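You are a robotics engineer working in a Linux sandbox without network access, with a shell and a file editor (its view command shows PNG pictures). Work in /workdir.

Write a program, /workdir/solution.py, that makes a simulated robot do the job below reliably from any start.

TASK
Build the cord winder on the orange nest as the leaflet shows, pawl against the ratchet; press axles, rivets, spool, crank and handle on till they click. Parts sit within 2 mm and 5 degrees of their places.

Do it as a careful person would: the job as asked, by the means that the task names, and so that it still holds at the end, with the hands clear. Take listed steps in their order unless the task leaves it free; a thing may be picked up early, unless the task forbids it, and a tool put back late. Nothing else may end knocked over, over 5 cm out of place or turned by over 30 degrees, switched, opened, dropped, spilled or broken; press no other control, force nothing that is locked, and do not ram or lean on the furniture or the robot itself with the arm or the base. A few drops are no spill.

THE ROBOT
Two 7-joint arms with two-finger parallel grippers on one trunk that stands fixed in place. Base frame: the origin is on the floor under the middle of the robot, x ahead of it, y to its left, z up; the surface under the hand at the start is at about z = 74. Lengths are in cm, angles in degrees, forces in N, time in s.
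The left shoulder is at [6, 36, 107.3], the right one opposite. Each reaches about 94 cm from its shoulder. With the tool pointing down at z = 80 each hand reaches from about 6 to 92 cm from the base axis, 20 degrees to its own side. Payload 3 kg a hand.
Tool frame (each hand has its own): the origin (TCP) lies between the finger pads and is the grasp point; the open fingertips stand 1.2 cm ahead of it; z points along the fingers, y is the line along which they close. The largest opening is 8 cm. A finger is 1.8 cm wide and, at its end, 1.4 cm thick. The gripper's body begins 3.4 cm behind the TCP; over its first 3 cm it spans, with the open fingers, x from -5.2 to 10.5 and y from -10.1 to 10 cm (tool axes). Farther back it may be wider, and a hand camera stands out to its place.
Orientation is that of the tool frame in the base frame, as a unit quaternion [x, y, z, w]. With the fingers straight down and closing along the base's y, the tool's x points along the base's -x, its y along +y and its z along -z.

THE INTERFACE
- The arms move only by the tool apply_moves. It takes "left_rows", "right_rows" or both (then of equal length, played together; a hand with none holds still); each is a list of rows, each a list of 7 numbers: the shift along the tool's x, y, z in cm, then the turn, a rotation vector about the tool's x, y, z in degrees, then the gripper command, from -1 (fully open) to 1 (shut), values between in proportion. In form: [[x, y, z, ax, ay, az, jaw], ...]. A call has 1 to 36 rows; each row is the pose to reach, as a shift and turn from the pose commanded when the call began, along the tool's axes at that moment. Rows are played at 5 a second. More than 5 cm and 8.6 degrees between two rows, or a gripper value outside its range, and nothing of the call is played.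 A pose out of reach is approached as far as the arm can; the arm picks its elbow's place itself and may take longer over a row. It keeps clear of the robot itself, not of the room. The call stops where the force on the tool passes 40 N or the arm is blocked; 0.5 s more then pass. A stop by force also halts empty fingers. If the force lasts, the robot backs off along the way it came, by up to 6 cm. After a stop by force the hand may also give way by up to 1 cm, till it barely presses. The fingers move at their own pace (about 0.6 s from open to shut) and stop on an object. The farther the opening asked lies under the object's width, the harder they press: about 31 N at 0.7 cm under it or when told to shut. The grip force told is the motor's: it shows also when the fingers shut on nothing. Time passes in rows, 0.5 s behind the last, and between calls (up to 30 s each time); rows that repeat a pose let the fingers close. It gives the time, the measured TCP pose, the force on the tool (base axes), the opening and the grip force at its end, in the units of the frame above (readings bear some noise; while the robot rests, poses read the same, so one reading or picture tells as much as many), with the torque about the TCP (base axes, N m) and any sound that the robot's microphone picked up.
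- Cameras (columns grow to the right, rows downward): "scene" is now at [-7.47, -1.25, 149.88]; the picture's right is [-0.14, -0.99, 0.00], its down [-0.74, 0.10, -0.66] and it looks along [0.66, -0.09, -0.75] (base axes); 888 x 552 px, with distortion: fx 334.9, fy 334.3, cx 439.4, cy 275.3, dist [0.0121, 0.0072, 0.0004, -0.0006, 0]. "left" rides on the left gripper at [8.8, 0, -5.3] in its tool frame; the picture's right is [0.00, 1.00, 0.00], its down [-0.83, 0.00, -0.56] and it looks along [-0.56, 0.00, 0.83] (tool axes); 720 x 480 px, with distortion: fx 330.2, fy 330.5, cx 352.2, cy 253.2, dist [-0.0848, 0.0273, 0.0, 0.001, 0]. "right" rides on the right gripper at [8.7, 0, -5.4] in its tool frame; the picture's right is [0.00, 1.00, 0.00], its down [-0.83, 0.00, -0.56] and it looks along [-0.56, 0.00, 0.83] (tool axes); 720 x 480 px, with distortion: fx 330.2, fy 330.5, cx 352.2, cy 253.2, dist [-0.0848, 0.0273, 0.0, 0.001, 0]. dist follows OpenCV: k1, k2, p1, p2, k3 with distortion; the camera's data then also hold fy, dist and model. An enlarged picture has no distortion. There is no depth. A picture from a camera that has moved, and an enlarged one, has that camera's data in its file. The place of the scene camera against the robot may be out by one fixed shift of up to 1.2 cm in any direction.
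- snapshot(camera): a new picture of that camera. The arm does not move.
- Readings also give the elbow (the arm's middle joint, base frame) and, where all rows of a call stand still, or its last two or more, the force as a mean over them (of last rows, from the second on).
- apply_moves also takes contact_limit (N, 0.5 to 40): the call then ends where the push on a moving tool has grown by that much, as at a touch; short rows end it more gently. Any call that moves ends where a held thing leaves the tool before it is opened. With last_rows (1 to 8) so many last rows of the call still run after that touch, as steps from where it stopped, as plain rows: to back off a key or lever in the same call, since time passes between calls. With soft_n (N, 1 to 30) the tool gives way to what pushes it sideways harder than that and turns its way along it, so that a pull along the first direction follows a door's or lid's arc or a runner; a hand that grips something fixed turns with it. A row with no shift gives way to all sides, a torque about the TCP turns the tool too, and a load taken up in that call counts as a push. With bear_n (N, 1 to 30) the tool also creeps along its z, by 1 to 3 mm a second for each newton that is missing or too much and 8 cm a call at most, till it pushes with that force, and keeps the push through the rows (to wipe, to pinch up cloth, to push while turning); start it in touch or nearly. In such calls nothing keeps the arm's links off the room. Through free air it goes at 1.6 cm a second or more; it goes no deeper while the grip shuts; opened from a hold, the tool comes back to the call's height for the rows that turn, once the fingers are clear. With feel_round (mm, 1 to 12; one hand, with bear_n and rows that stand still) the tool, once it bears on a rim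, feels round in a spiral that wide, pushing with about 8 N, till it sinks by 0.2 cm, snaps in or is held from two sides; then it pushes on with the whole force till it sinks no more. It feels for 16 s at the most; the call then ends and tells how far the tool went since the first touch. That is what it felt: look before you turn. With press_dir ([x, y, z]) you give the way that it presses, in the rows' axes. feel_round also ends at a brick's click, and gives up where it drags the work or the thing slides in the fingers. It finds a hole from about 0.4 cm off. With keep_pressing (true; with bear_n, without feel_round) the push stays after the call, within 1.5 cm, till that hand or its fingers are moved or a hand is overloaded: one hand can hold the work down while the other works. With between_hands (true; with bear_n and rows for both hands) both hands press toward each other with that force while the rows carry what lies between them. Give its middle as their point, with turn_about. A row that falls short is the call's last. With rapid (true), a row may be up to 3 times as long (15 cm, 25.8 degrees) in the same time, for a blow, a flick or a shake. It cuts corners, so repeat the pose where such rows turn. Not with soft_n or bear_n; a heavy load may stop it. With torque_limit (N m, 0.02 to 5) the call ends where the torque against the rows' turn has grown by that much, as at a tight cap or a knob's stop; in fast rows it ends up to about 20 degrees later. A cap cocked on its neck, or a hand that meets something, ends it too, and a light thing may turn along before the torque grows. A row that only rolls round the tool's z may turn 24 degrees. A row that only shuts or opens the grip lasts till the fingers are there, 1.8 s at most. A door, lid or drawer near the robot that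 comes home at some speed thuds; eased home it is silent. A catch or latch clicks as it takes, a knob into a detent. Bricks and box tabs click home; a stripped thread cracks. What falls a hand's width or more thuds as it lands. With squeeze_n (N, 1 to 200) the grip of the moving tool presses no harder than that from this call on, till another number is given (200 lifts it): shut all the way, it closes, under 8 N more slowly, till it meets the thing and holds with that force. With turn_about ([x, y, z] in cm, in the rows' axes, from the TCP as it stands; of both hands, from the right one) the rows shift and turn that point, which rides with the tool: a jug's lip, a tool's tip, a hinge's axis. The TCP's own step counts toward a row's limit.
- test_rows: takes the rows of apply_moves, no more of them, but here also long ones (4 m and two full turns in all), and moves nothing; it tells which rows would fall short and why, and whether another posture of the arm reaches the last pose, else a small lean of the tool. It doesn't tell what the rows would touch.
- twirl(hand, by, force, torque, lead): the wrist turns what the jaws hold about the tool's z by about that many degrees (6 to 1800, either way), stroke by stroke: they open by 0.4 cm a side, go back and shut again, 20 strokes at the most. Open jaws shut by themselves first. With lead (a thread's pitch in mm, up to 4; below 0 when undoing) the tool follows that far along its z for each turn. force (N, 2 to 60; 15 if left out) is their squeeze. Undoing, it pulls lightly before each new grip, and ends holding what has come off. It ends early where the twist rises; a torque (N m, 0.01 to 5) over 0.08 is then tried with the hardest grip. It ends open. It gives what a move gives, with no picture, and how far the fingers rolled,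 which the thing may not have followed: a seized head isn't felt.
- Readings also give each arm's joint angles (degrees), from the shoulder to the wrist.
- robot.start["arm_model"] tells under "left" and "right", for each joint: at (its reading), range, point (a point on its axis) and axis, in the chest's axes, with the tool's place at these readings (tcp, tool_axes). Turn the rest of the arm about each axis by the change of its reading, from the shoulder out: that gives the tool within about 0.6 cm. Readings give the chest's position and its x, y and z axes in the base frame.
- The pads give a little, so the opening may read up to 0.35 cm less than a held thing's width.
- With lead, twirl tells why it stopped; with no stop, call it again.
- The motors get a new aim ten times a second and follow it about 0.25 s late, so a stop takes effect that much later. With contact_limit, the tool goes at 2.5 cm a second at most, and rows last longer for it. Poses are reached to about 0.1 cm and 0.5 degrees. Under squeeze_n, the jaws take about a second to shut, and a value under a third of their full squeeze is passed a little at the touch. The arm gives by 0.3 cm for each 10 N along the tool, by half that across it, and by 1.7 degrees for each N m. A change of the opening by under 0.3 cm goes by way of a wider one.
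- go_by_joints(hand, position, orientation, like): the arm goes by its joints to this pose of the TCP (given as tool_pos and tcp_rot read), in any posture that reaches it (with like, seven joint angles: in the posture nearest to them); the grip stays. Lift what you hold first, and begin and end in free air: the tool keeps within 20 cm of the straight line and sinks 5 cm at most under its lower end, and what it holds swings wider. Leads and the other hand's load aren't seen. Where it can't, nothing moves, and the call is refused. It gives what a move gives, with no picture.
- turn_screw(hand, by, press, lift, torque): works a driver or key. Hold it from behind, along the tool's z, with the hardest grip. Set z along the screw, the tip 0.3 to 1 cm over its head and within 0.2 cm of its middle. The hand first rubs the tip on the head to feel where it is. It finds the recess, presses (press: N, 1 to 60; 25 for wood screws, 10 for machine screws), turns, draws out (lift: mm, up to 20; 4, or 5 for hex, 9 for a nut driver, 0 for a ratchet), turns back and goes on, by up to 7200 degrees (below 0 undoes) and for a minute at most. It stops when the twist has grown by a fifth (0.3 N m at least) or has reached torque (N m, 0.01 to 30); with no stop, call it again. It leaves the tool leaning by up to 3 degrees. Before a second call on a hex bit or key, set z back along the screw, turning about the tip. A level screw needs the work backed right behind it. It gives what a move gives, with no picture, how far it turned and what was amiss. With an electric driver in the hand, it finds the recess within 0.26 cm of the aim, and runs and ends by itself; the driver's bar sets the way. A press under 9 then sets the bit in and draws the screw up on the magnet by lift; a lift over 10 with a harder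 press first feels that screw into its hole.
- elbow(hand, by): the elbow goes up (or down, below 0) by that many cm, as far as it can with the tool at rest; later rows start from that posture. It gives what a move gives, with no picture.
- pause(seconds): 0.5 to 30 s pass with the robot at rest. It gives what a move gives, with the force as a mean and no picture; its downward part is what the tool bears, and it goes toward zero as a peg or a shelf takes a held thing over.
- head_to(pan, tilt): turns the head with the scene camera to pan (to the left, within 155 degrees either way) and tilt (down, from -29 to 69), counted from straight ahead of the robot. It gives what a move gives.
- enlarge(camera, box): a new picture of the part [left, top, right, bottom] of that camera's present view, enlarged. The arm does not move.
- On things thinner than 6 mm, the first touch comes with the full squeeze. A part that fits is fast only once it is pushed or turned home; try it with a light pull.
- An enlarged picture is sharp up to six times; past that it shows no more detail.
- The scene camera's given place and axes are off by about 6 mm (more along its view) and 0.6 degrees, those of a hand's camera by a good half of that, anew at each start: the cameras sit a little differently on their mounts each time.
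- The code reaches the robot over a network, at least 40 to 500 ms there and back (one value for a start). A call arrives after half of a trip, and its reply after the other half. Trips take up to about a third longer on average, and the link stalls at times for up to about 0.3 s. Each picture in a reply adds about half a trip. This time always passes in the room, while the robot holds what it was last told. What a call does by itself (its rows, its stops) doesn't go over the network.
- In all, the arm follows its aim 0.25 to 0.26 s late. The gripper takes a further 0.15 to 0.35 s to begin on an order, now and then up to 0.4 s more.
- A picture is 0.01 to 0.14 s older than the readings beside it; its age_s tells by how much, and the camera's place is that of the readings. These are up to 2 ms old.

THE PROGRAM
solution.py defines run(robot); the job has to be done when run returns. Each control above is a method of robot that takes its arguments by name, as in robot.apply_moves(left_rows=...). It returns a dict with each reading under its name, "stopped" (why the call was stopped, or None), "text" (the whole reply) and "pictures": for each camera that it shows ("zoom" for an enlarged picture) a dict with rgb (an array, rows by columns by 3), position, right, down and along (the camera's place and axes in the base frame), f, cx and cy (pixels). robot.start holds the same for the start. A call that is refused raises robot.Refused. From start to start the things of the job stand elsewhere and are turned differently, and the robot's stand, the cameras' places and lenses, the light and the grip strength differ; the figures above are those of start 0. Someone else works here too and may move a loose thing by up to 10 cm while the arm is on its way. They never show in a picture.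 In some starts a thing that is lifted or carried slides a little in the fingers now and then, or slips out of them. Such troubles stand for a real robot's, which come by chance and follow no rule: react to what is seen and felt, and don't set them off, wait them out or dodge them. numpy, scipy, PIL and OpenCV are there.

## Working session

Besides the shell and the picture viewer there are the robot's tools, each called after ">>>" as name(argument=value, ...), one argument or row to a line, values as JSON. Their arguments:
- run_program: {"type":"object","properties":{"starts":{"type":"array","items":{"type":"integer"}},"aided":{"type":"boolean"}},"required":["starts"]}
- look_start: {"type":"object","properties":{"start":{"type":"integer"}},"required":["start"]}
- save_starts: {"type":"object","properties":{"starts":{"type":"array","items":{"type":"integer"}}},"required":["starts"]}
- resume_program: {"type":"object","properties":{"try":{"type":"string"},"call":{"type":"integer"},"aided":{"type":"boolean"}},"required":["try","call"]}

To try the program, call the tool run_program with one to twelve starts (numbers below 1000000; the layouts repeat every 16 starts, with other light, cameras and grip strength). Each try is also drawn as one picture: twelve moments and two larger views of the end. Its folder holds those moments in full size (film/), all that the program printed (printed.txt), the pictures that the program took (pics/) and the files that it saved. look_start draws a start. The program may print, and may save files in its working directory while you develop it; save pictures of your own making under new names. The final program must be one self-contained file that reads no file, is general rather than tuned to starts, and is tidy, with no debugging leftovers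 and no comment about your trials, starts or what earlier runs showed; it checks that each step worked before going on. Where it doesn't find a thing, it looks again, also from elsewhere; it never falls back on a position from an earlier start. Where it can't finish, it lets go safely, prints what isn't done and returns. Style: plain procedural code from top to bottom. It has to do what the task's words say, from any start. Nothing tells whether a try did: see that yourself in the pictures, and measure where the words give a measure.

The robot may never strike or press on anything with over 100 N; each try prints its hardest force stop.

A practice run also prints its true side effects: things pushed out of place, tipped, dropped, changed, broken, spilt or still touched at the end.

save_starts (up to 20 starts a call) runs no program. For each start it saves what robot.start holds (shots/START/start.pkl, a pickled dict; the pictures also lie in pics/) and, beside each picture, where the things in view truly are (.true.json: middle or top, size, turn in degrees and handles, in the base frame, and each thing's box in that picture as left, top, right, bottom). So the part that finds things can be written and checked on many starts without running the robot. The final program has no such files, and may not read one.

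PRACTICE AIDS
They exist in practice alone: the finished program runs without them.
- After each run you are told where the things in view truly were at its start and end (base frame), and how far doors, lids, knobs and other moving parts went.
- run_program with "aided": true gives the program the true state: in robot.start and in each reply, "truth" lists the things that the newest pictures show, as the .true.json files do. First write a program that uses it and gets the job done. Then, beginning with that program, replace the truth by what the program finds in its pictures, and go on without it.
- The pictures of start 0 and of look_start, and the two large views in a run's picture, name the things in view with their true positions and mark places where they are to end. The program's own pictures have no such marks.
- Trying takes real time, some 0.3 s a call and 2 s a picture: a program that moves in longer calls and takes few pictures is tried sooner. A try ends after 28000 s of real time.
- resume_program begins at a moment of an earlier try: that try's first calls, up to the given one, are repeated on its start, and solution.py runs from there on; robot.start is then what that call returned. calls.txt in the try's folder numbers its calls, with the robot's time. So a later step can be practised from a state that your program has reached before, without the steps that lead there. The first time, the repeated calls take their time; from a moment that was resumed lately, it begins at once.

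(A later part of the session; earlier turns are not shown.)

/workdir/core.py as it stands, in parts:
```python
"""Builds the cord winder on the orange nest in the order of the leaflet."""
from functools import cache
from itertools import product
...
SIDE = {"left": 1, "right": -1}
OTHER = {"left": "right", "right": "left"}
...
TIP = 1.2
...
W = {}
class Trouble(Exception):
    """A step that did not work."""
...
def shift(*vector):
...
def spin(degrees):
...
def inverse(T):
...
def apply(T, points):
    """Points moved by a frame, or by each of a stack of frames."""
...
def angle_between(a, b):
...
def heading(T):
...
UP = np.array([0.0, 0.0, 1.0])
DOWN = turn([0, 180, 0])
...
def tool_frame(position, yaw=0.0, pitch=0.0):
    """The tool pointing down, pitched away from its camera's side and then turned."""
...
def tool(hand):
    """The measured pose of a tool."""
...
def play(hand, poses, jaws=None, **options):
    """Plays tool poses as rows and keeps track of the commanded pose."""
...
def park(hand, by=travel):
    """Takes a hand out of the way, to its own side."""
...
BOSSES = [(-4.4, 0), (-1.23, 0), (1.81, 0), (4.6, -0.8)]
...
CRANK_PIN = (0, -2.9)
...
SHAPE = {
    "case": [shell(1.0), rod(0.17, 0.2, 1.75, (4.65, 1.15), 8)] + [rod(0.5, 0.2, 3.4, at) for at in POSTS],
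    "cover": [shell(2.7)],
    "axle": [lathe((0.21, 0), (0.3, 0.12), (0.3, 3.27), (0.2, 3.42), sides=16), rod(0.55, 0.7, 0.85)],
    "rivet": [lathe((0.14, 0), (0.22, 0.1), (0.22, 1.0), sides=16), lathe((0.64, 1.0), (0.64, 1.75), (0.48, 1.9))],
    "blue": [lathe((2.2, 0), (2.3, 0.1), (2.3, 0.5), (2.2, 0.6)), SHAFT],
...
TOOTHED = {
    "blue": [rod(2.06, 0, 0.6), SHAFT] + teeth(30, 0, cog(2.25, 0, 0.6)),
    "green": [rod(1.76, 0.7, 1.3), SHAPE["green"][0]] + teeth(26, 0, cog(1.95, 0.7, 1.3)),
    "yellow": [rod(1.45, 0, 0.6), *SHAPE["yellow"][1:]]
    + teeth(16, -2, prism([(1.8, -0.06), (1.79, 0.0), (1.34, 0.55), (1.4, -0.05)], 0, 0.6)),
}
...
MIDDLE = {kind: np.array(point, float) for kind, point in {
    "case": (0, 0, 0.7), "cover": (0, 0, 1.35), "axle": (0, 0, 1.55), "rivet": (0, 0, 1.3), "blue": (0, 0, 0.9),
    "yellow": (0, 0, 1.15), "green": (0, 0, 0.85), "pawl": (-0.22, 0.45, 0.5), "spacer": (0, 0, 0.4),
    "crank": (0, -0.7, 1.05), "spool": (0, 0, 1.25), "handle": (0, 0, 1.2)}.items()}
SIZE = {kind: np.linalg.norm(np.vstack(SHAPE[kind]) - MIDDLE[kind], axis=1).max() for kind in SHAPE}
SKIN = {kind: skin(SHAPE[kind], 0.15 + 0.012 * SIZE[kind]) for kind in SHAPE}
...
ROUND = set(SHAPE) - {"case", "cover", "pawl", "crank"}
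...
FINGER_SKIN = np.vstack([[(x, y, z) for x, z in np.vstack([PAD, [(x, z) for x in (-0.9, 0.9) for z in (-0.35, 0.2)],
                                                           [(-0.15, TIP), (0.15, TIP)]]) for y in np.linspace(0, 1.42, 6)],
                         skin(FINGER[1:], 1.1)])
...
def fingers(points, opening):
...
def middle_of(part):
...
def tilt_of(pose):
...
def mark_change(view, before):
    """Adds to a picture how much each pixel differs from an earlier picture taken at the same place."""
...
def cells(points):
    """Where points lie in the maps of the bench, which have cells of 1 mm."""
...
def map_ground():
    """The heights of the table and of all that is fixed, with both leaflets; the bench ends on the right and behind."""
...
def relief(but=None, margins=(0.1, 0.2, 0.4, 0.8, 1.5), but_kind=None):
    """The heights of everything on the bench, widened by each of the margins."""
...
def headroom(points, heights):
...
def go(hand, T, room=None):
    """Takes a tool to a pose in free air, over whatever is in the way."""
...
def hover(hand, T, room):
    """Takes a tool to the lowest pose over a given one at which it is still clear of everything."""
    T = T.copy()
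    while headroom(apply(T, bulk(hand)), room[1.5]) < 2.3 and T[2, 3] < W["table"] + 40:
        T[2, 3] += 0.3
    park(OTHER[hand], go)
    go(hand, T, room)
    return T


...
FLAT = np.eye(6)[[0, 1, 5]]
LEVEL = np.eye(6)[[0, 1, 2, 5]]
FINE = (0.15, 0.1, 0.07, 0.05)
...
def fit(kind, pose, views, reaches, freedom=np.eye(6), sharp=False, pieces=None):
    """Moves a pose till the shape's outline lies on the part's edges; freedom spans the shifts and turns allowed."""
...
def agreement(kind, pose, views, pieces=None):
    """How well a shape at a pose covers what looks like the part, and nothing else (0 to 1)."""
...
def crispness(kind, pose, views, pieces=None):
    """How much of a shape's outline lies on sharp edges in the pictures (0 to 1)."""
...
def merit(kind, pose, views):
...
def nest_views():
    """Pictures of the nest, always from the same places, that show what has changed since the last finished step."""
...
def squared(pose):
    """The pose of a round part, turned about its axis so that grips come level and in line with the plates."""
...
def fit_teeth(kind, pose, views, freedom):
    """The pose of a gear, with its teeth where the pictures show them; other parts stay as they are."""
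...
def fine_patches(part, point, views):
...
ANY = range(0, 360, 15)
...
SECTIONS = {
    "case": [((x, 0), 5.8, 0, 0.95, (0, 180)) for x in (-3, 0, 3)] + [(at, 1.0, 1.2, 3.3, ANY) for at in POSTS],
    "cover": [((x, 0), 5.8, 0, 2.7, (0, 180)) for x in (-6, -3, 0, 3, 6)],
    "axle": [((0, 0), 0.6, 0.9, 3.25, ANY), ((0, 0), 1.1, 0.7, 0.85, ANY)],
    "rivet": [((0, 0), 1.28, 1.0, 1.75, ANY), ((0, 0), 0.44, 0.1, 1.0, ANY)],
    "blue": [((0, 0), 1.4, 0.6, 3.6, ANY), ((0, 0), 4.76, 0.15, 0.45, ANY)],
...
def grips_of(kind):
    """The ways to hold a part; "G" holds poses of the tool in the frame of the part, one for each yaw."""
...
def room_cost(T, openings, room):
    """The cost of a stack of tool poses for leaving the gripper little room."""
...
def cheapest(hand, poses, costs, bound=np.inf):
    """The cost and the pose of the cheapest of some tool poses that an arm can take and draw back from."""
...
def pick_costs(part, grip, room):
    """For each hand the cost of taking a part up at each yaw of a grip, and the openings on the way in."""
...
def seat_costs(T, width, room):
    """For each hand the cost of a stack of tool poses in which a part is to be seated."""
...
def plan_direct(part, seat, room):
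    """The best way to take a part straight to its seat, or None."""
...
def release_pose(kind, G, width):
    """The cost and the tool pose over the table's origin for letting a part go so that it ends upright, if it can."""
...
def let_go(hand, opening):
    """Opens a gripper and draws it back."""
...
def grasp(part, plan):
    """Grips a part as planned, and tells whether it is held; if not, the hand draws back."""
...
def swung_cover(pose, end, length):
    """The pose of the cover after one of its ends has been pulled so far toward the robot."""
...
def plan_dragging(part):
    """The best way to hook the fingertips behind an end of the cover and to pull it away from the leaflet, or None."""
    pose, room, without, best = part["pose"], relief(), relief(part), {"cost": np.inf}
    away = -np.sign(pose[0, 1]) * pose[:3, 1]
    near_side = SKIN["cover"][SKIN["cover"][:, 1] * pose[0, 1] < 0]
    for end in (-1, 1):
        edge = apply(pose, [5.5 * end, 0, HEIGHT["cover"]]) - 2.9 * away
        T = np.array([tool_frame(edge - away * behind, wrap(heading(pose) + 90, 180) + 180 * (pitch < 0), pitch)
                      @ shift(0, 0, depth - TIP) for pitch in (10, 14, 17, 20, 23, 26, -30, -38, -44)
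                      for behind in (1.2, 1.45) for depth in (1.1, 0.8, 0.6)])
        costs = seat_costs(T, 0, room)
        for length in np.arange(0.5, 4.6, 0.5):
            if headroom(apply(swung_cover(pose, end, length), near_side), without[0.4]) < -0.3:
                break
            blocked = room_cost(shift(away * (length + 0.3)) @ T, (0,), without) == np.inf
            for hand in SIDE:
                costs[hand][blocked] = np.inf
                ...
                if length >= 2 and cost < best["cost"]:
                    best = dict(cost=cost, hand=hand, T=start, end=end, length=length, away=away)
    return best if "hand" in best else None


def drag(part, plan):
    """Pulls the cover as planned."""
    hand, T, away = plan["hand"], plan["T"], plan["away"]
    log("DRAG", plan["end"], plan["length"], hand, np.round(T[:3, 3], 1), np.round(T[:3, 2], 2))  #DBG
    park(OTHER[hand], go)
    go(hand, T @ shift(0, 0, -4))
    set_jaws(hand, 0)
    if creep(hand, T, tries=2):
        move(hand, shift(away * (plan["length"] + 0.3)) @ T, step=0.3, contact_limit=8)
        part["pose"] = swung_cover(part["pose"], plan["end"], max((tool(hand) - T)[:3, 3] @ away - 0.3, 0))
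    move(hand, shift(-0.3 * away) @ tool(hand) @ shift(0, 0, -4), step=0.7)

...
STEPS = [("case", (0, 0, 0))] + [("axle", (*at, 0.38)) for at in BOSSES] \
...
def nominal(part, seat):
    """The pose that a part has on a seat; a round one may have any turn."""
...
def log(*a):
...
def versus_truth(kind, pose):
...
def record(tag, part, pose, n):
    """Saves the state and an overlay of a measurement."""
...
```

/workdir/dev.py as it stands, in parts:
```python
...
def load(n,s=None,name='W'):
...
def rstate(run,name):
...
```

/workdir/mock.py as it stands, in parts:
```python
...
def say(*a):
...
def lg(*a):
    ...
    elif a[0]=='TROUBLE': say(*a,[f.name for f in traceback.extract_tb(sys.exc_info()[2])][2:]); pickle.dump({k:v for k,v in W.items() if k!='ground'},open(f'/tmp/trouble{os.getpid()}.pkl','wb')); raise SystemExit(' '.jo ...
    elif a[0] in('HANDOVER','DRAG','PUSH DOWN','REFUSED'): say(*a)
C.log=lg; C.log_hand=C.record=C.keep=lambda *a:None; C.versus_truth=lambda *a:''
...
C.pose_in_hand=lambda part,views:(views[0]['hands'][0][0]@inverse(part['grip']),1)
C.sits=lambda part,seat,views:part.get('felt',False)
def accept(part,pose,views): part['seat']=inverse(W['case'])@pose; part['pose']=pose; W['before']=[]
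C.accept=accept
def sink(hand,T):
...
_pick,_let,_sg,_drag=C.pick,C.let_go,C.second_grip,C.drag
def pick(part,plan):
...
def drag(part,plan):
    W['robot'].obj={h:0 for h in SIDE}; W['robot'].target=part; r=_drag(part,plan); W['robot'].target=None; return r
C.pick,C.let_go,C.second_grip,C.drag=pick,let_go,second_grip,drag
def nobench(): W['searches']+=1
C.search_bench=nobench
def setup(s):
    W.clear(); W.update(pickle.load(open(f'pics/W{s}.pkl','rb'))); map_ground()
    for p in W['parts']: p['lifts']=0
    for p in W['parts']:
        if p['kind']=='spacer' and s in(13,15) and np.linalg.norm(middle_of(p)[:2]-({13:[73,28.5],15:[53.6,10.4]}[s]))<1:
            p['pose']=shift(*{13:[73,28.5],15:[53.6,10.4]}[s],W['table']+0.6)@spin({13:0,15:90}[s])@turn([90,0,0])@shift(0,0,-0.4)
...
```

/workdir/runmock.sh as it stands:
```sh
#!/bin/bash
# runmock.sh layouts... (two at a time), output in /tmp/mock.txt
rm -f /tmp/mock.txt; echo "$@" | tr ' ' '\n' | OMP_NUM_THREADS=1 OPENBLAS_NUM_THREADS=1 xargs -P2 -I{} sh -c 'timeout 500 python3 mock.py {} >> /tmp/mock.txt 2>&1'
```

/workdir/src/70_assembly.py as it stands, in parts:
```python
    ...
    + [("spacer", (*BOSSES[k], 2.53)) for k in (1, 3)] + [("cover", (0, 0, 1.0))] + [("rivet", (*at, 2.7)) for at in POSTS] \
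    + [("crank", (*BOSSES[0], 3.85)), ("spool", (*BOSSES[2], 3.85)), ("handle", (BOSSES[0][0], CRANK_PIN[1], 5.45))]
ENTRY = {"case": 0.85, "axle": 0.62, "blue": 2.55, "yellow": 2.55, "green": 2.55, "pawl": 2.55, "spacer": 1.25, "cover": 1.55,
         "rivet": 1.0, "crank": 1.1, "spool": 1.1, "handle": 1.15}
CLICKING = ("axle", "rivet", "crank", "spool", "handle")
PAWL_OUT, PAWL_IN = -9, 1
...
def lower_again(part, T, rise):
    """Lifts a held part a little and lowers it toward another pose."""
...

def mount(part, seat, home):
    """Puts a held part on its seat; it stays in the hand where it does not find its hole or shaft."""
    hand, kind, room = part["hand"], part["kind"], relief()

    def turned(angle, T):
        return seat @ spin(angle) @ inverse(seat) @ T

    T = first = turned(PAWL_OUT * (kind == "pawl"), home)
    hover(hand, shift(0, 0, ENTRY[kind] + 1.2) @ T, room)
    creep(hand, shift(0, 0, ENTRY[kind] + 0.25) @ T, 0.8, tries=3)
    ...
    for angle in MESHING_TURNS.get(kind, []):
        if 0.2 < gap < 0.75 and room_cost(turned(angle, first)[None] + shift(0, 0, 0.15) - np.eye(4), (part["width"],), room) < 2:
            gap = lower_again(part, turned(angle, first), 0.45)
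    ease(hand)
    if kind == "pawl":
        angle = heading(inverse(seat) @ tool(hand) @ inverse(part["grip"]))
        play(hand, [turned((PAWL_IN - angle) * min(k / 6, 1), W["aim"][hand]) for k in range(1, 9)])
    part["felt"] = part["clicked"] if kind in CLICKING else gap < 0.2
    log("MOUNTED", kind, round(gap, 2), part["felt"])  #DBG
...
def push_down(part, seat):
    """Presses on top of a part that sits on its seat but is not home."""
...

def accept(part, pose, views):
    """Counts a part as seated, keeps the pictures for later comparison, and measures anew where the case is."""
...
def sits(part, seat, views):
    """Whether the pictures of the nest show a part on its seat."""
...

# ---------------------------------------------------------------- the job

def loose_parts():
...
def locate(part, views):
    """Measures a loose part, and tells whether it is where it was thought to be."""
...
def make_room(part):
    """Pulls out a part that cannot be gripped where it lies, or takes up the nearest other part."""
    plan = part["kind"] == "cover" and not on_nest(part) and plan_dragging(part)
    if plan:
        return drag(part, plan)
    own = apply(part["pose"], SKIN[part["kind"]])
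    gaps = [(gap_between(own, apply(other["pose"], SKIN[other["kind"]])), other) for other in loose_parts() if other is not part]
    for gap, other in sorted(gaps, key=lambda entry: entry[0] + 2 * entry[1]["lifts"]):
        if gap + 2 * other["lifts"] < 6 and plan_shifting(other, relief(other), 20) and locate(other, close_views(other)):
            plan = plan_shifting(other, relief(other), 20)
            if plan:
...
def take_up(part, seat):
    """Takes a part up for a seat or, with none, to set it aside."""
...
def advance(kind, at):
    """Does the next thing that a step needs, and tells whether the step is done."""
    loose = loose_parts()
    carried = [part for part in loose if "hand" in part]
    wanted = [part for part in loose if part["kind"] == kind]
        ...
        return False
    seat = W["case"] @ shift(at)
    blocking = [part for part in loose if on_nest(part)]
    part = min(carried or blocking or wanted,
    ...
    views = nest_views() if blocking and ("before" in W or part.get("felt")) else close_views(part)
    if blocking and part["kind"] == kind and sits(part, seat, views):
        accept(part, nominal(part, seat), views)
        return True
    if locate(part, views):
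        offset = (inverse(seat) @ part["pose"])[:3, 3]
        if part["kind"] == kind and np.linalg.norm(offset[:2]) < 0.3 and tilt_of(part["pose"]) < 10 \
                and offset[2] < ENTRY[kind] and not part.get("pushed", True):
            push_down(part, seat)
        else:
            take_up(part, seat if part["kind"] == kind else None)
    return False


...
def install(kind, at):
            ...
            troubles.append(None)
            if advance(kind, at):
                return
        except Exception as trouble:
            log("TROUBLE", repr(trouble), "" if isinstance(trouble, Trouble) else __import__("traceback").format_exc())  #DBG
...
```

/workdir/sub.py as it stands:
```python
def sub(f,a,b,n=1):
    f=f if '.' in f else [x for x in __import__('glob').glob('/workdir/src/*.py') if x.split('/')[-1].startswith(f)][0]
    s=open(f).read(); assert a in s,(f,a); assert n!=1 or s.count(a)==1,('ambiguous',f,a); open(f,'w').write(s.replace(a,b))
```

```bash
cd /workdir && cat > /tmp/e3.py <<'EOF'
from sub import sub
sub('60','''    part["doubts"] += 1
    if min(agreement(kind, pose, views) + 0.2, crispness(kind, pose, views, TOOTHED.get(kind))) > 0.65 - 0.12 * part["doubts"]:
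        part["doubts"] = 0
    return part["doubts"] == 0
''','''    score = min(agreement(kind, pose, views) + 0.25, crispness(kind, pose, views, TOOTHED.get(kind)))
    part["balks"] = 0 if score > 0.55 - 0.2 * part["balks"] else part["balks"] + 1
    return part["balks"] == 0
''')
sub('60','''        part["lifts"] += 1
''','''        part.update(lifts=part["lifts"] + 1, doubts=0)
''')
sub('70','''"lifts": 0, "doubts": 0}''','''"lifts": 0, "doubts": 0, "balks": 0, "misses": 0}''')
sub('70','''part.setdefault("misses", 0) % 3 < 2''','''part["misses"] < 2''')
EOF
PYTHONPATH=. python3 /tmp/e3.py && python3 build.py core && cat > t3.py <<'EOF'
from dev import *
import sys
core.log=lambda *a:None
for run in sys.argv[1:]:
  fs=sorted(glob.glob(f'runs/{run}/o*_seat_*.pkl'))
  for f in fs:
    part,views,old=rstate(run,f.split('/')[-1][:4]+'_seat')
    for v,b in zip(views,W.get('before',[])): mark_change(v,b)
    k=sum('seat' in p for p in W['parts'])
    out=[]
    for j in (k,k+1):
        if j>=len(STEPS): continue
        kind,at=STEPS[j]; seat=W['case']@shift(at)
        if j==k: p=part; start=nominal(p,seat)
        else:
            part['pose']=start; part['seat']=np.eye(4)
            p=next(q for q in W['parts'] if q['kind']==kind and 'seat' not in q); start=seat
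        fine=fine_patches(p,apply(start,MIDDLE[kind]),views)
        pose=fit_teeth(kind,fit(kind,start,fine,(0.3,0.2)+FINE,LEVEL,True),fine,LEVEL)
        out.append('%-6s %s %.2f %.2f'%(kind,np.round((inverse(seat)@pose)[:3,3],2),agreement(kind,pose,fine),crispness(kind,pose,fine,TOOTHED.get(kind))))
    print(' | EMPTY '.join(out))
EOF
(timeout 400 python3 t3.py 026_start30 > /tmp/a.txt 2>&1 &  timeout 400 python3 t3.py 026_start40 > /tmp/b.txt 2>&1; wait); cat /tmp/a.txt /tmp/b.txt | sed 's/  */ /g; s/0\././g'
```

```text
case [ .01 .04 -.02] .81 .97 | EMPTY axle [ .1 -.1 .1] .01 .33
axle [-.02 -.06 -.1 ] .44 .72 | EMPTY axle [ .04 .1 -.05] .00 .38
axle [ .03 -.01 -.09] .55 .73 | EMPTY axle [ .07 .01 -.27] .00 .49
axle [ .06 -. -.09] .51 .82 | EMPTY axle [-.05 -.02 -.09] .00 .46
axle [ .05 -.02 -.07] .44 .84 | EMPTY blue [-.14 -. . ] .00 .28
blue [ .02 -.03 -.06] .89 .80 | EMPTY yellow [-.09 -.09 .03] .00 .24
yellow [-.02 .02 -.04] .94 .81 | EMPTY pawl [-.1 -.02 .08] .18 .41
pawl [ .03 -.03 -.13] .82 .84 | EMPTY green [-.06 -.07 -.01] .00 .40
green [ .02 -.03 -.03] .94 .74 | EMPTY spacer [.02 .15 .04] .04 .30
spacer [ .07 .03 -.05] .57 .87 | EMPTY spacer [ . .01 -.15] .00 .71
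spacer [ .08 -.02 -.04] .79 .89 | EMPTY cover [-.01 .01 -.11] .03 .59
cover [ .05 -.07 -.06] .69 .86 | EMPTY rivet [-.13 .03 .01] .16 .32
rivet [-. .03 -.04] .90 .96 | EMPTY rivet [-.01 .01 .08] .00 .23
rivet [ .01 .04 -.03] .91 .96 | EMPTY rivet [-.02 . .05] .00 .20
rivet [-.01 .01 -.05] .91 .97 | EMPTY rivet [ .1 .01 -.12] .00 .28
rivet [ .1 . -.04] .93 .95 | EMPTY crank [ .04 -.08 .03] .00 .27
crank [-.02 .07 -.06] .93 .93 | EMPTY spool [-.03 .1 -.14] .00 .14
spool [-.08 .02 . ] .85 .88 | EMPTY handle [-.02 -.12 .16] .10 .29
handle [-.02 .01 -.03] .82 .94
case [ .01 -.04 -.02] .83 .98 | EMPTY axle [.03 .12 .02] .00 .37
axle [ .02 -. -.08] .45 .84 | EMPTY axle [ .08 .02 -.27] .00 .50
axle [-.02 -.02 -.09] .56 .79 | EMPTY axle [ .05 .02 -.25] .00 .52
axle [ .03 . -.05] .53 .90 | EMPTY axle [ .11 .04 -.13] .00 .39
axle [ .02 -.02 -.06] .45 .89 | EMPTY blue [-.15 .02 .09] .00 .26
blue [-.04 .02 -.03] .93 .87 | EMPTY yellow [-.05 -.13 .11] .00 .28
yellow [-.02 -.02 -.02] .94 .86 | EMPTY pawl [-.06 -.03 .09] .14 .51
pawl [ .04 . -.07] .80 .92 | EMPTY green [-.07 -.04 -.01] .00 .40
green [ .01 -.02 -.01] .93 .81 | EMPTY spacer [ .08 -.09 .22] .06 .38
spacer [-.04 . -.01] .61 .91 | EMPTY spacer [-.01 .02 -.13] .00 .76
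spacer [ .01 -.07 -.01] .84 .93 | EMPTY cover [ .02 -.02 -.1 ] .02 .57
cover [-.03 .01 -.02] .71 .87 | EMPTY rivet [-.16 .01 .04] .21 .38
rivet [-.03 .03 -.01] .90 .96 | EMPTY rivet [-.01 -.07 -.1 ] .00 .32
rivet [-.04 .03 .02] .91 .96 | EMPTY rivet [-.02 .07 -.12] .00 .35
rivet [ .09 -.1 -.04] .91 .99 | EMPTY rivet [ .06 -. -.09] .00 .40
rivet [.04 .02 .01] .92 .96 | EMPTY crank [ .07 -. .05] .00 .27
crank [ .03 -.2 -.03] .92 .96 | EMPTY spool [ .06 .05 -.07] .02 .14
spool [ .03 -.07 .02] .89 .86 | EMPTY handle [-.02 -.06 .11] .09 .34
handle [ .08 .11 -.08] .82 .95
```

```bash
cd /workdir && cat > /tmp/e4.py <<'EOF'
from sub import sub
s=open('src/70_assembly.py').read()
a=s.index('def accept(part'); b=s.index('# ---------------------------------------------------------------- the job')
s=s[:a]+'''def the(kind):
    return next(part for part in W["parts"] if part["kind"] == kind)


def seat_of(kind, at):
    """The seat of a step; the handle's is taken a little to the side on which the ratchet holds the crank."""
    return the("crank")["pose"] @ shift(at) @ shift(-0.04, 0, 0) if kind == "handle" else W["case"] @ shift(at)


def seen_on_seat(part, seat, views):
    """How a part lies against its seat in the pictures of the nest, and how well they agree with that."""
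    kind = part["kind"]
    fine = fine_patches(part, apply(seat, MIDDLE[kind]), views)
    pose = fit_teeth(kind, fit(kind, seat, fine, (0.3, 0.2) + FINE, LEVEL, True), fine, LEVEL)
    part["fine"] = fine; log("SITS", kind, np.round((inverse(seat) @ pose)[:3, 3], 2), round(heading(inverse(seat) @ pose), 1), "agree %.2f crisp %.2f" % (agreement(kind, pose, fine), crispness(kind, pose, fine, TOOTHED.get(kind))), versus_truth(kind, pose)); record("seat", part, pose, len(views))  #DBG
    return inverse(seat) @ pose, (agreement(kind, pose, fine) + crispness(kind, pose, fine, TOOTHED.get(kind))) / 2


def near_seat(offset, height):
    return np.linalg.norm(offset[:2, 3]) < 0.3 and -0.3 < offset[2, 3] < height and tilt_of(offset) < 10


def accept(part, seat, offset, views):
    """Counts a part as seated, keeps the pictures for later comparison, and measures anew where the case is."""
    angle = heading(offset) * (part["kind"] not in ("case", "cover"))
    if part["kind"] == "crank":
        angle = np.degrees(apply(offset, (*CRANK_PIN, 2))[0] / -CRANK_PIN[1])
    part["seat"] = inverse(W["case"]) @ seat @ spin(angle)
    W["before"] = [{key: value for key, value in view.items() if key != "change"} for view in views]
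    fine = fine_patches(the("case"), middle_of(the("case")), W["before"])
    found = fit("case", W["case"], fine, (0.2,) + FINE, FLAT, True)
    log("CASE", np.round((inverse(W["nest"]) @ found)[:3, 3], 3), round(heading(inverse(W["nest"]) @ found), 2), round(merit("case", found, fine), 2), round(crispness("case", found, fine), 2), versus_truth("case", found))  #DBG
    if np.linalg.norm((found - W["nest"])[:2, 3]) < 0.35:
        W["case"] = found
    for part in W["parts"]:
        if "seat" in part:
            part["pose"] = W["case"] @ part["seat"]


def set_pawl():
    """Turns the seated pawl back against the ratchet where the pictures show that it has swung."""
    pawl, views = the("pawl"), W["before"]
    for _ in range(3):
        seat = pawl["pose"] @ spin(-heading(pawl["seat"]))
        offset = max((seen_on_seat(pawl, seat @ spin(angle), views) + (angle,) for angle in (0, PAWL_OUT)), key=lambda seen: seen[1])
        angle = heading(offset[0]) + offset[2]
        pawl["pose"] = seat @ spin(angle)
        plan = not -3 < angle < 3.5 and plan_direct(pawl, seat, relief(pawl))
        if plan and grasp(pawl, plan):
            swing_in(pawl, seat)
            let_go(plan["hand"], plan["width"] + 0.7)
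        pawl["pose"] = W["case"] @ pawl["seat"]
        if not plan:
            return
        del W["before"][:]
        views = W["before"] = nest_views()


'''+s[b:]
open('src/70_assembly.py','w').write(s)
sub('70','''("handle", (BOSSES[0][0], CRANK_PIN[1], 5.45))''','''("handle", (*CRANK_PIN, 1.6))''')
sub('70','''def mount(part, seat, home):
    """Puts a held part on its seat; it stays in the hand where it does not find its hole or shaft."""
    hand, kind, room = part["hand"], part["kind"], relief()

    def turned(angle, T):
        return seat @ spin(angle) @ inverse(seat) @ T

    T = first = turned(PAWL_OUT * (kind == "pawl"), home)
''','''def turned(T, seat, angle):
    return seat @ spin(angle) @ inverse(seat) @ T


def swing_in(pawl, seat):
    """Turns the held pawl on its axle till it lies against the ratchet."""
    hand = pawl["hand"]
    angle = PAWL_IN - heading(inverse(seat) @ tool(hand) @ inverse(pawl["grip"]))
    play(hand, [turned(W["aim"][hand], seat, angle * min(k / 6, 1)) for k in range(1, 9)])


def mount(part, seat, home):
    """Puts a held part on its seat; it stays in the hand where it does not find its hole or shaft."""
    hand, kind, room = part["hand"], part["kind"], relief()
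    T = first = turned(home, seat, PAWL_OUT * (kind == "pawl"))
''')
sub('70','''        if 0.2 < gap < 0.75 and room_cost(turned(angle, first)[None] + shift(0, 0, 0.15) - np.eye(4), (part["width"],), room) < 2:
            gap = lower_again(part, turned(angle, first), 0.45)
''','''        T = turned(first, seat, angle)
        if 0.2 < gap < 0.75 and room_cost(shift(0, 0, 0.15) @ T[None], (part["width"],), room) < 2:
            gap = lower_again(part, T, 0.45)
''')
sub('70','''        angle = heading(inverse(seat) @ tool(hand) @ inverse(part["grip"]))
        play(hand, [turned((PAWL_IN - angle) * min(k / 6, 1), W["aim"][hand]) for k in range(1, 9)])
''','''        swing_in(part, seat)
''')
sub('70','''    seat = W["case"] @ shift(at)
    blocking''','''    seat = seat_of(kind, at)
    blocking''')
sub('70','''    if blocking and part["kind"] == kind and sits(part, seat, views):
        accept(part, nominal(part, seat), views)
        return True
    if locate(part, views):
        offset = (inverse(seat) @ part["pose"])[:3, 3]
        if part["kind"] == kind and np.linalg.norm(offset[:2]) < 0.3 and tilt_of(part["pose"]) < 10 \\
                and offset[2] < ENTRY[kind] and not part.get("pushed", True):
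            push_down(part, seat)
        else:
            take_up(part, seat if part["kind"] == kind else None)
    return False
''','''    if part["kind"] == kind and part.get("felt"):
        offset, score = seen_on_seat(part, seat, views)
        if score > 0.48 and near_seat(offset, 0.2) or score > 0.3 and kind in CLICKING:
            accept(part, seat, offset, views)
            return True
    if not locate(part, views):
        return False
    offset = inverse(seat) @ part["pose"]
    on_seat = part["kind"] == kind and (kind in ROUND or abs(heading(offset)) < 15)
    if on_seat and near_seat(offset, ENTRY[kind]) and not part.get("pushed"):
        push_down(part, seat)
    elif on_seat and near_seat(offset, 0.2):
        accept(part, seat, offset, nest_views())
        return True
    else:
        take_up(part, seat if part["kind"] == kind else None)
    return False
''')
sub('70','''            if advance(kind, at):
                return
''','''            if advance(kind, at):
                return
''')
EOF
PYTHONPATH=. python3 /tmp/e4.py
```

```text
(no output)
```

```bash
cd /workdir && cat > /tmp/e5.py <<'EOF'
from sub import sub
s=open('src/70_assembly.py').read()
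a=s.index('def set_pawl('); b=s.index('# ---------------------------------------------------------------- the job')
s=s[:a]+'''def set_pawl(pawl):
    """Turns the seated pawl back against the ratchet where the pictures show that it has swung."""
    pawl["checked"], seat = True, pawl["pose"] @ spin(-heading(pawl["seat"]))
    for _ in range(3):
        seen = {angle: seen_on_seat(pawl, seat @ spin(angle), W["before"]) for angle in (0, PAWL_OUT)}
        angle = max(seen, key=lambda start: seen[start][1])
        angle += heading(seen[angle][0])
        log("PAWL at", round(angle, 1))  #DBG
        pawl["pose"] = seat @ spin(angle)
        plan = not -3 < angle < 3.5 and plan_direct(pawl, seat, relief(pawl))
        if not plan:
            break
        if grasp(pawl, plan):
            swing_in(pawl, seat)
            let_go(plan["hand"], plan["width"] + 0.7)
        W["before"] = [{key: value for key, value in view.items() if key != "change"} for view in nest_views()]


'''+s[b:]
open('src/70_assembly.py','w').write(s)
sub('70','''    loose = loose_parts()
    carried''','''    if kind == "spacer" and "checked" not in the("pawl"):
        set_pawl(the("pawl"))
    loose = loose_parts()
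    carried''')
sub('60','''                    best = dict(cost=cost, hand=hand, T=start, end=end, length=length, away=away)
    return best if "hand" in best else None
''','''                    best = dict(cost=cost, hand=hand, T=start, length=length, away=away, after=partial(swung_cover, pose, end))
    return best if "hand" in best else None


def fingertip_poses(body):
    """Poses of the shut fingertips just behind some points that rest on z = 0, for a push along x."""
    tips, top, poses = np.vstack(fingers(FINGER_SKIN, 0)), body[:, 2].max(), []
    for yaw, pitch in product(range(0, 360, 45), (0, 18, -18, -36)):
        T = tool_frame([0, 0, 0], yaw, pitch)
        points = apply(T, tips)
        for height in [height for height in (0.16, 0.5, 1.1) if height < top - 0.25]:
            rise = height - points[:, 2].min()
            back = body[:, 0].min() - 0.35 - points[points[:, 2] + rise < top + 0.1, 0].max()
            poses += [shift(back, aside, rise) @ T for aside in (0, -0.45, 0.45, -0.9, 0.9)]
    return np.array(poses)


def plan_nudging(part):
    """The best way to push a part with the shut fingertips to where it has more room, or None."""
    pose, room, without, best = part["pose"], relief(), relief(part, (0, 0.1, 0.2, 0.4, 0.8)), {"cost": np.inf}
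    body, middle = apply(pose, SKIN[part["kind"]]), middle_of(part)
    floor = body[:, 2].min()
    space = cv2.distanceTransform(np.uint8(abs(without[0.1] - floor) < 0.3), cv2.DIST_L2, 3) / 10
    core = body + (middle - body) * [0.3, 0.3, 0]
    for angle in ANY:
        frame = shift(*middle[:2], floor) @ spin(heading(W["nest"]) + angle)
        away, T = frame[:3, 0], frame @ fingertip_poses(apply(inverse(frame), body))
        costs = seat_costs(T, 0, room)
        left = np.flatnonzero(np.minimum(*costs.values()) < np.inf)
        aside, height = apply(inverse(frame), apply(T, [[0, 0, TIP]])[:, 0])[:, 1:].T
        for length in np.arange(0.8, 15, 0.7):
            left = left[room_cost(shift(away * (length + 0.35)) @ T[left], (0,), without) < np.inf]
            if not len(left) or headroom(core + away * length, without[0]) < -0.3:
                break
            gain = 4 * min(space[cells(middle + away * length)] - SIZE[part["kind"]], 2.5) + np.cos(np.radians(angle) + 2 * part["nudges"])
            for hand in SIDE:
                cost, start = cheapest(hand, T[left], (costs[hand] + abs(aside) + height)[left] + 0.1 * length - gain, best["cost"])
                if cost < best["cost"]:
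                    best = dict(cost=cost, hand=hand, T=start, length=length, away=away, after=partial(shifted, pose, away))
    return best if "hand" in best else None


def shifted(pose, away, length):
    return shift(away * length) @ pose
''')
sub('60','''    """Pulls the cover as planned."""''','''    """Moves a part over the bench with the shut fingertips, as planned."""''')
sub('60','''log("DRAG", plan["end"], plan["length"], hand,''','''log("DRAG", part["kind"], round(plan["length"], 1), np.round(away, 2), hand,''')
sub('60','''        part["pose"] = swung_cover(part["pose"], plan["end"], max((tool(hand) - T)[:3, 3] @ away - 0.3, 0))
''','''        part["pose"] = plan["after"](max((tool(hand) - T)[:3, 3] @ away - 0.3, 0))
''')
sub('60','''    park(OTHER[hand], go)
    go(hand, T @ shift(0, 0, -4))
''','''    part["nudges"] += 1
    park(OTHER[hand], go)
    go(hand, T @ shift(0, 0, -4))
''')
sub('10','from functools import cache','from functools import cache, partial')
sub('70','''"balks": 0, "misses": 0}''','''"balks": 0, "misses": 0, "nudges": 0}''')
sub('70','''            if plan:
                return pick(other, plan)
    raise Trouble(f"the {part['kind']} cannot be gripped where it lies")
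''','''            if plan:
                return pick(other, plan)
    plan = plan_nudging(part)
    if not plan:
        raise Trouble(f"the {part['kind']} cannot be gripped where it lies")
    drag(part, plan)
''')
sub('70','''    """Pulls out a part that cannot be gripped where it lies, or takes up the nearest other part."""''','''    """Takes up what is in the way of a part that cannot be gripped where it lies, or moves it with the fingertips."""''')
sub('mock.py','''C.sits=lambda part,seat,views:part.get('felt',False)
def accept(part,pose,views): part['seat']=inverse(W['case'])@pose; part['pose']=pose; W['before']=[]
''','''C.seen_on_seat=lambda part,seat,views:(inverse(seat)@part['pose'],1)
def accept(part,seat,offset,views): part['pose']=seat@spin(heading(offset)); part['seat']=inverse(W['case'])@part['pose']; W['before']=[]
''')
sub('mock.py','''    for p in W['parts']: p['lifts']=0
''','''    for p in W['parts']: p.update(lifts=0,doubts=0,balks=0,misses=0,nudges=0)
''')
sub('mock.py','''r=_drag(part,plan); W['robot'].target=None; return r
''','''r=_drag(part,plan); W['robot'].target=None
    if part['nudges']>7: say('NUDGE LOOP'); raise SystemExit
    if part['kind']!='cover':
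        m=middle_of(part); room=relief(part,[0])[0]
        for _ in range(30):
            P=shift(m+np.r_[np.random.randn(2)*0.2,0])@spin(np.random.randn()*25)@shift(-m)@part['pose']
            if headroom(apply(P,SKIN[part['kind']]),room)>-0.1: part['pose']=P; break
        part['pose']=shift(0,0,-max(headroom(apply(part['pose'],SKIN[part['kind']]),room),0))@part['pose']
''')
sub('mock.py',"elif a[0] in('HANDOVER','DRAG','PUSH DOWN','REFUSED'): say(*a)","elif a[0] in('HANDOVER','DRAG','PUSH DOWN','REFUSED'): say(*a[:3])")
EOF
PYTHONPATH=. python3 /tmp/e5.py && python3 build.py core && ./runmock.sh 9 13 12 15; cat /tmp/mock.txt
```

```text
9 201s 1022 yellow:r0.5 down0.0 case:l1.5/15 down0.2 case:r1.1 | rivet:r16.0/30 down13.2 DRAG axle 12.0 axle:r0.5 | axle:l16.9/15 HANDOVER axle inf down13.2 axle:l3.5/6 HANDOVER axle 0.99 | axle:r0.4 | axle:l0.7 | blue:r1.0 | yellow:r0.9 | pawl:l2.4 | green:r1.2 | spacer:r4.3/22 | spacer:r2.3 | DRAG cover 4.5 cover:r0.6 | rivet:l1.6 | rivet:l3.4 HANDOVER rivet 2.23 | rivet:l1.7 | rivet:l1.8 | crank:r3.6/15 | spool:r0.4 | handle:r0.6 |
13 211s 863 green:r1.3 down0.0 spool:l0.6 down0.1 case:l2.4/30 down0.6 case:r1.2 | axle:r0.7 | axle:r1.1/15 | axle:l0.6 | axle:l0.6 | blue:l1.0 | yellow:r1.0 | pawl:r2.1/15 | green:r1.2 | spacer:l2.2 | spacer:l15.6 HANDOVER spacer inf down13.3 spacer:r14.2 HANDOVER spacer inf down13.3 spacer:r3.2/15 down1.8 spacer:r2.2 | rivet:r1.2/15 down0.2 DRAG cover 14.1 DRAG cover 0.8 DRAG cover 0.8 DRAG cover 0.8 DRAG cover 0.8 DRAG cover 0.8 DRAG cover 0.8 DRAG cover 0.8 NUDGE LOOP /tmp/trouble13743.pkl
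15 122s 530 case:l1.2 down0.1 case:l1.1 | axle:l0.5 | axle:l0.4 | axle:l0.5 | axle:l1.0/15 | blue:r1.0 | yellow:r0.9 | pawl:l2.1/15 | green:r1.2 | DRAG spacer 0.8 DRAG spacer 0.8 DRAG spacer 0.8 handle:l0.4 down0.0 DRAG spacer 0.8 DRAG spacer 0.8 TROUBLE Trouble('the spacer cannot be gripped where it lies')  ['take_up', 'make_room'] /tmp/trouble13752.pkl
12 145s 890 green:r1.2 down0.0 case:l1.2 down0.0 case:r1.1 | axle:l0.5 | axle:l0.5 | axle:l0.4 | axle:l0.5 | blue:r1.0 | yellow:r1.3/15 | pawl:l2.3 | green:l1.2 | spacer:l3.0/15 | spacer:l2.1 | cover:l2.0/15 | rivet:l1.6 | rivet:l1.5 | rivet:l1.5 | rivet:l3.9/22 | crank:r1.2/6 down0.0 crank:l1.2 | spool:r0.7/7 | handle:l0.6 |
```

```bash
cd /workdir && cat > vm.py <<'EOF'
from mock import *
def draw(name='a',extra=(),box=(35,100,-45,45),k=10):
    h=relief(None,[0])[0]; im=np.uint8(np.clip((h-W['table'])*45+40,0,255)); im=np.dstack([im]*3)
    for p in W['parts']:
        if p['pose'] is not None:
            i,j=cells(apply(p['pose'],SKIN[p['kind']])); im[i,j,0]=0
            i,j=cells(middle_of(p)); 
    for pts in extra:
        i,j=cells(pts); im[i,j]=(0,0,255)
    im=im[int((box[0]-20)*10):int((box[1]-20)*10),int((box[2]+75)*10):int((box[3]+75)*10)][::-1,::-1]
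    im=cv2.resize(im,None,fx=k/10,fy=k/10,interpolation=cv2.INTER_NEAREST)
    cv2.imwrite(f'pics/{name}.png',im); return im
def trouble(pid):
    W.clear(); W.update(pickle.load(open(f'/tmp/trouble{pid}.pkl','rb'))); map_ground()
EOF
cat > /tmp/t.py <<'EOF'
from vm import *
ims=[]
for s in (13,15):
    setup(s); ims.append(draw())
    for p in W['parts']:
        if p['kind'] in('spacer','cover'): print(s,p['kind'],np.round(middle_of(p),1),np.round(apply(inverse(W['nest']),middle_of(p)),1),round(tilt_of(p['pose'])),round(heading(p['pose'])),np.round(p['pose'][:3,2],2))
    print(np.round(W['nest'][:3,3],1),np.round(W['board'][:3,3],1))
cv2.imwrite('pics/a.png',cv2.resize(np.hstack(ims),None,fx=.8,fy=.8,interpolation=cv2.INTER_AREA))
EOF
PYTHONPATH=. timeout 100 python3 /tmp/t.py
```

```text
Traceback (most recent call last):
  File "/tmp/t.py", line 1, in <module>
    from vm import *
  File "/workdir/vm.py", line 1, in <module>
    from mock import *
  File "/workdir/mock.py", line 2, in <module>
    from dev import *
  File "/workdir/dev.py", line 2, in <module>
    import core
  File "/workdir/core.py", line 5, in <module>
    import cv2
ModuleNotFoundError: No module named 'cv2'
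```

View /workdir/pics/a.png

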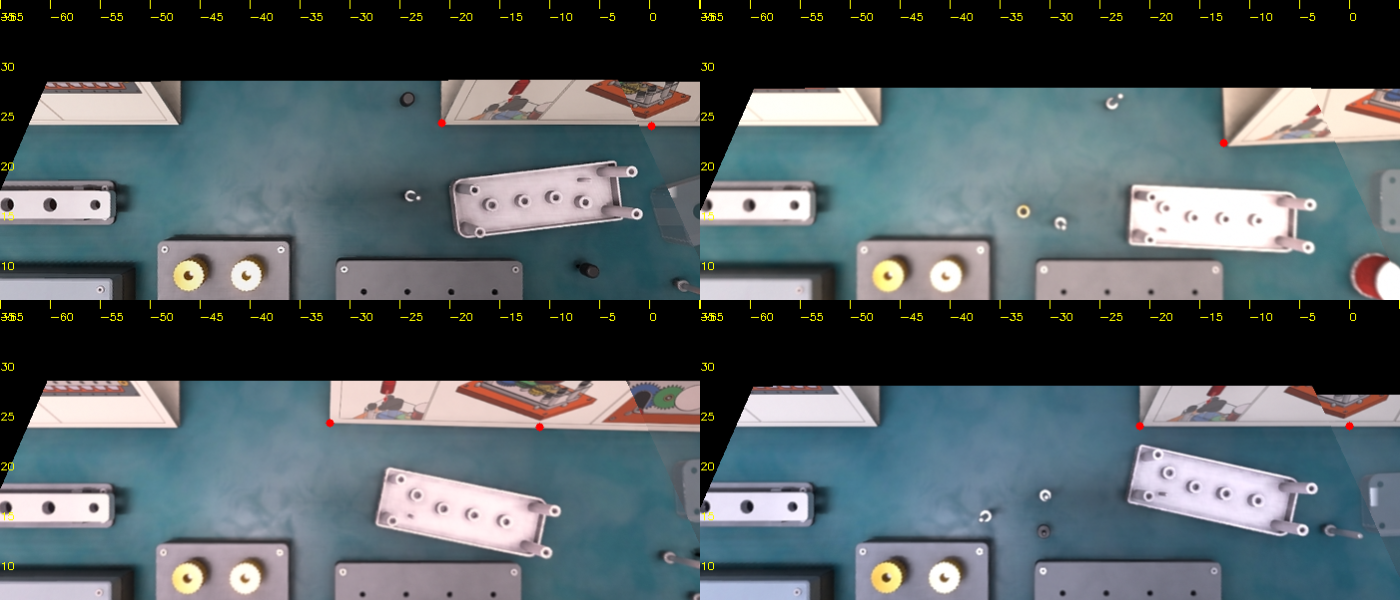

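```bash
cd /workdir && cp /tmp/t.py t.py && timeout 100 python3 t.py
```

```text
13 spacer [73.  28.5 74.7] [-32.    3.9  -0.6] 90 0 [ 0. -1.  0.]
13 spacer [74.4 23.5 75.7] [-27.    5.3   0.4] 0 -6 [0. 0. 1.]
13 cover [ 87.6 -14.   75.4] [10.4 18.6  0.1] 0 -86 [0. 0. 1.]
[69.  -3.5 75.3] [93.2  7.4 74.1]
15 spacer [53.6 10.4 74.6] [-8.9 -5.3 -0.6] 90 90 [ 1. -0.  0.]
15 spacer [74.7 34.2 74.4] [-32.7  15.8  -0.8] 0 8 [0. 0. 1.]
15 cover [76.  -8.5 75.4] [10.  17.   0.1] 0 -90 [0. 0. 1.]
[59.   1.5 75.2] [82.3 -6.8 74. ]
```

View /workdir/pics/a.png

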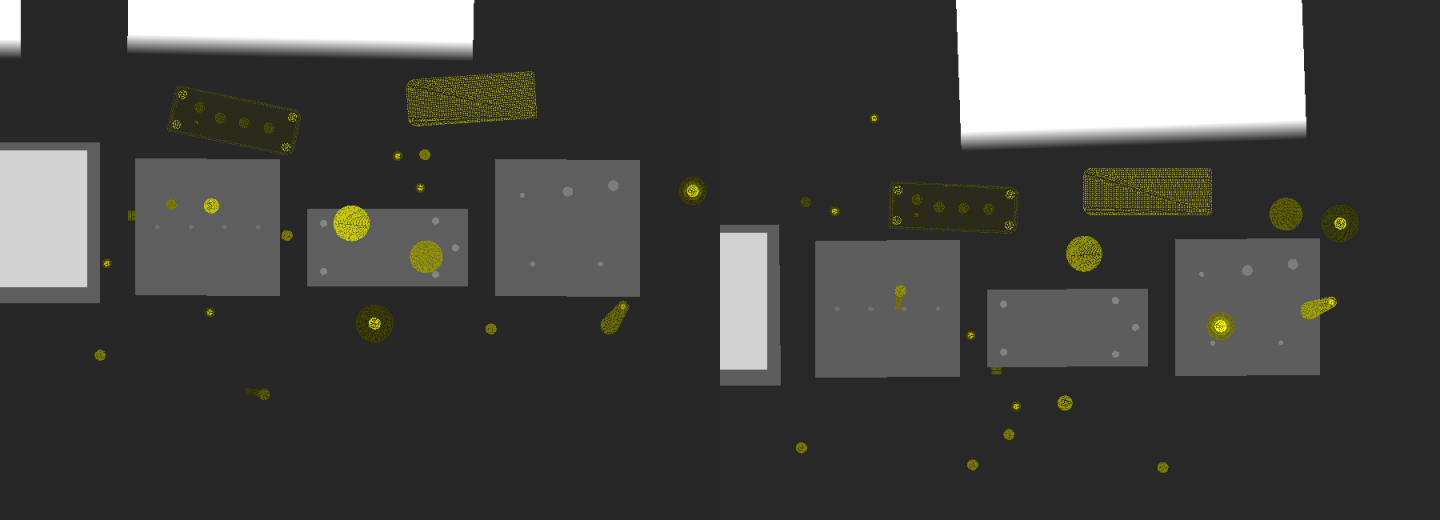

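```bash
cd /workdir && cat >> vm.py <<'EOF'
def jump(k,keep=lambda p:False):
    for kind,at in STEPS[:k]:
        p=min((p for p in W['parts'] if p['kind']==kind and 'seat' not in p),key=keep)
        p['pose']=seat_of(kind,at); p['seat']=inverse(W['case'])@p['pose']; W['before']=[]
    the('pawl')['checked']=True
EOF
cat > t.py <<'EOF'
from vm import *
for s in (13,15):
    setup(s); jump(10,lambda p:tilt_of(p['pose'])>45)
    p=[p for p in W['parts'] if p['kind']=='spacer' and 'seat' not in p][0]
    p['pose']=squared(p['pose']); room=relief(p); rows=[]
    for g in grips_of('spacer'):
        pk,op=pick_costs(p,g,room); h=min(pk,key=lambda h:pk[h].min()); k=pk[h].argmin()
        if pk[h][k]<np.inf:
            T=p['pose']@g['G'][k]
            rows.append((round(pk[h][k]+release_pose('spacer',g['G'][k],g['width'])[0],1),round(pk[h][k],1),round(g['cost'],1),h,round(angle_between(T[:3,2],-UP)),round(T[2,0],2),np.round(apply(g['G'][k],[0,0,TIP]),2).tolist()))
    print(s,len(rows)); [print(r) for r in sorted(rows)[:6]]
EOF
timeout 100 python3 t.py | sed 's/np.float64//g'
```

```text
13 9
((15.4), (2.2), (1.4), 'left', 0, (-0.0), [-0.45, 0.0, -0.3])
((15.6), (2.5), (1.4), 'left', 0, (-0.0), [-0.45, 0.0, -0.3])
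((15.8), (2.6), (1.8), 'left', 0, (-0.0), [-0.45, 0.0, -0.4])
((16.0), (2.9), (1.2), 'left', 0, (-0.0), [-0.45, 0.0, -0.2])
((16.0), (2.9), (1.8), 'left', 0, (-0.0), [-0.45, 0.0, -0.4])
((16.2), (3.1), (1.2), 'left', 0, (-0.0), [-0.45, 0.0, -0.2])
15 0
```

```bash
cd /workdir && cat > e.py <<'EOF'
from sub import sub
sub('50','''            for depth in (0.75,) if lean % 180 == 0 else (0.3, 0.75, 0.95):
                for height in np.arange(low - 0.9, high + 0.9, 0.1 if lean % 90 == 0 else 0.2):''','''            for depth in (0.75,) if lean % 180 == 0 else depths:
                for height in np.arange(low - 1.3, high + 1.3, 0.1 if lean % 90 == 0 else 0.2):''')
sub('50','''    grips = []
    for at, width, low, high, yaws in SECTIONS[kind]:''','''    grips, depths = [], (0.3, 0.75, 0.95) if SIZE[kind] > 2 else (0.15, 0.3, 0.45, 0.6, 0.75, 0.85, 0.95)
    for at, width, low, high, yaws in SECTIONS[kind]:''')
EOF
python3 e.py; python3 build.py core; python3 -c "
from dev import *
print({k:(len(grips_of(k)),round(SIZE[k],2)) for k in SHAPE})" | sed 's/np.float64//g'; timeout 100 python3 t.py | sed 's/np.float64//g'
```

```text
{'case': (1964, (8.46)), 'cover': (1980, (8.53)), 'axle': (6010, (1.88)), 'rivet': (4760, (1.31)), 'blue': (2894, (2.87)), 'yellow': (2490, (2.62)), 'green': (1706, (2.03)), 'pawl': (1278, (2.04)), 'spacer': (2364, (0.72)), 'crank': (3200, (2.95)), 'spool': (1878, (2.48)), 'handle': (4090, (1.5))}
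13 16
((15.4), (2.2), (1.4), 'left', 0, (-0.0), [-0.45, 0.0, -0.3])
((15.4), (2.3), (1.6), 'left', 0, (-0.0), [-0.35, 0.0, -0.3])
((15.6), (2.5), (1.4), 'left', 0, (-0.0), [-0.45, 0.0, -0.3])
((15.6), (2.5), (1.6), 'left', 0, (-0.0), [-0.35, 0.0, -0.3])
((15.8), (2.6), (1.8), 'left', 0, (-0.0), [-0.45, 0.0, -0.4])
((15.8), (2.7), (2.0), 'left', 0, (-0.0), [-0.35, 0.0, -0.4])
15 0
```

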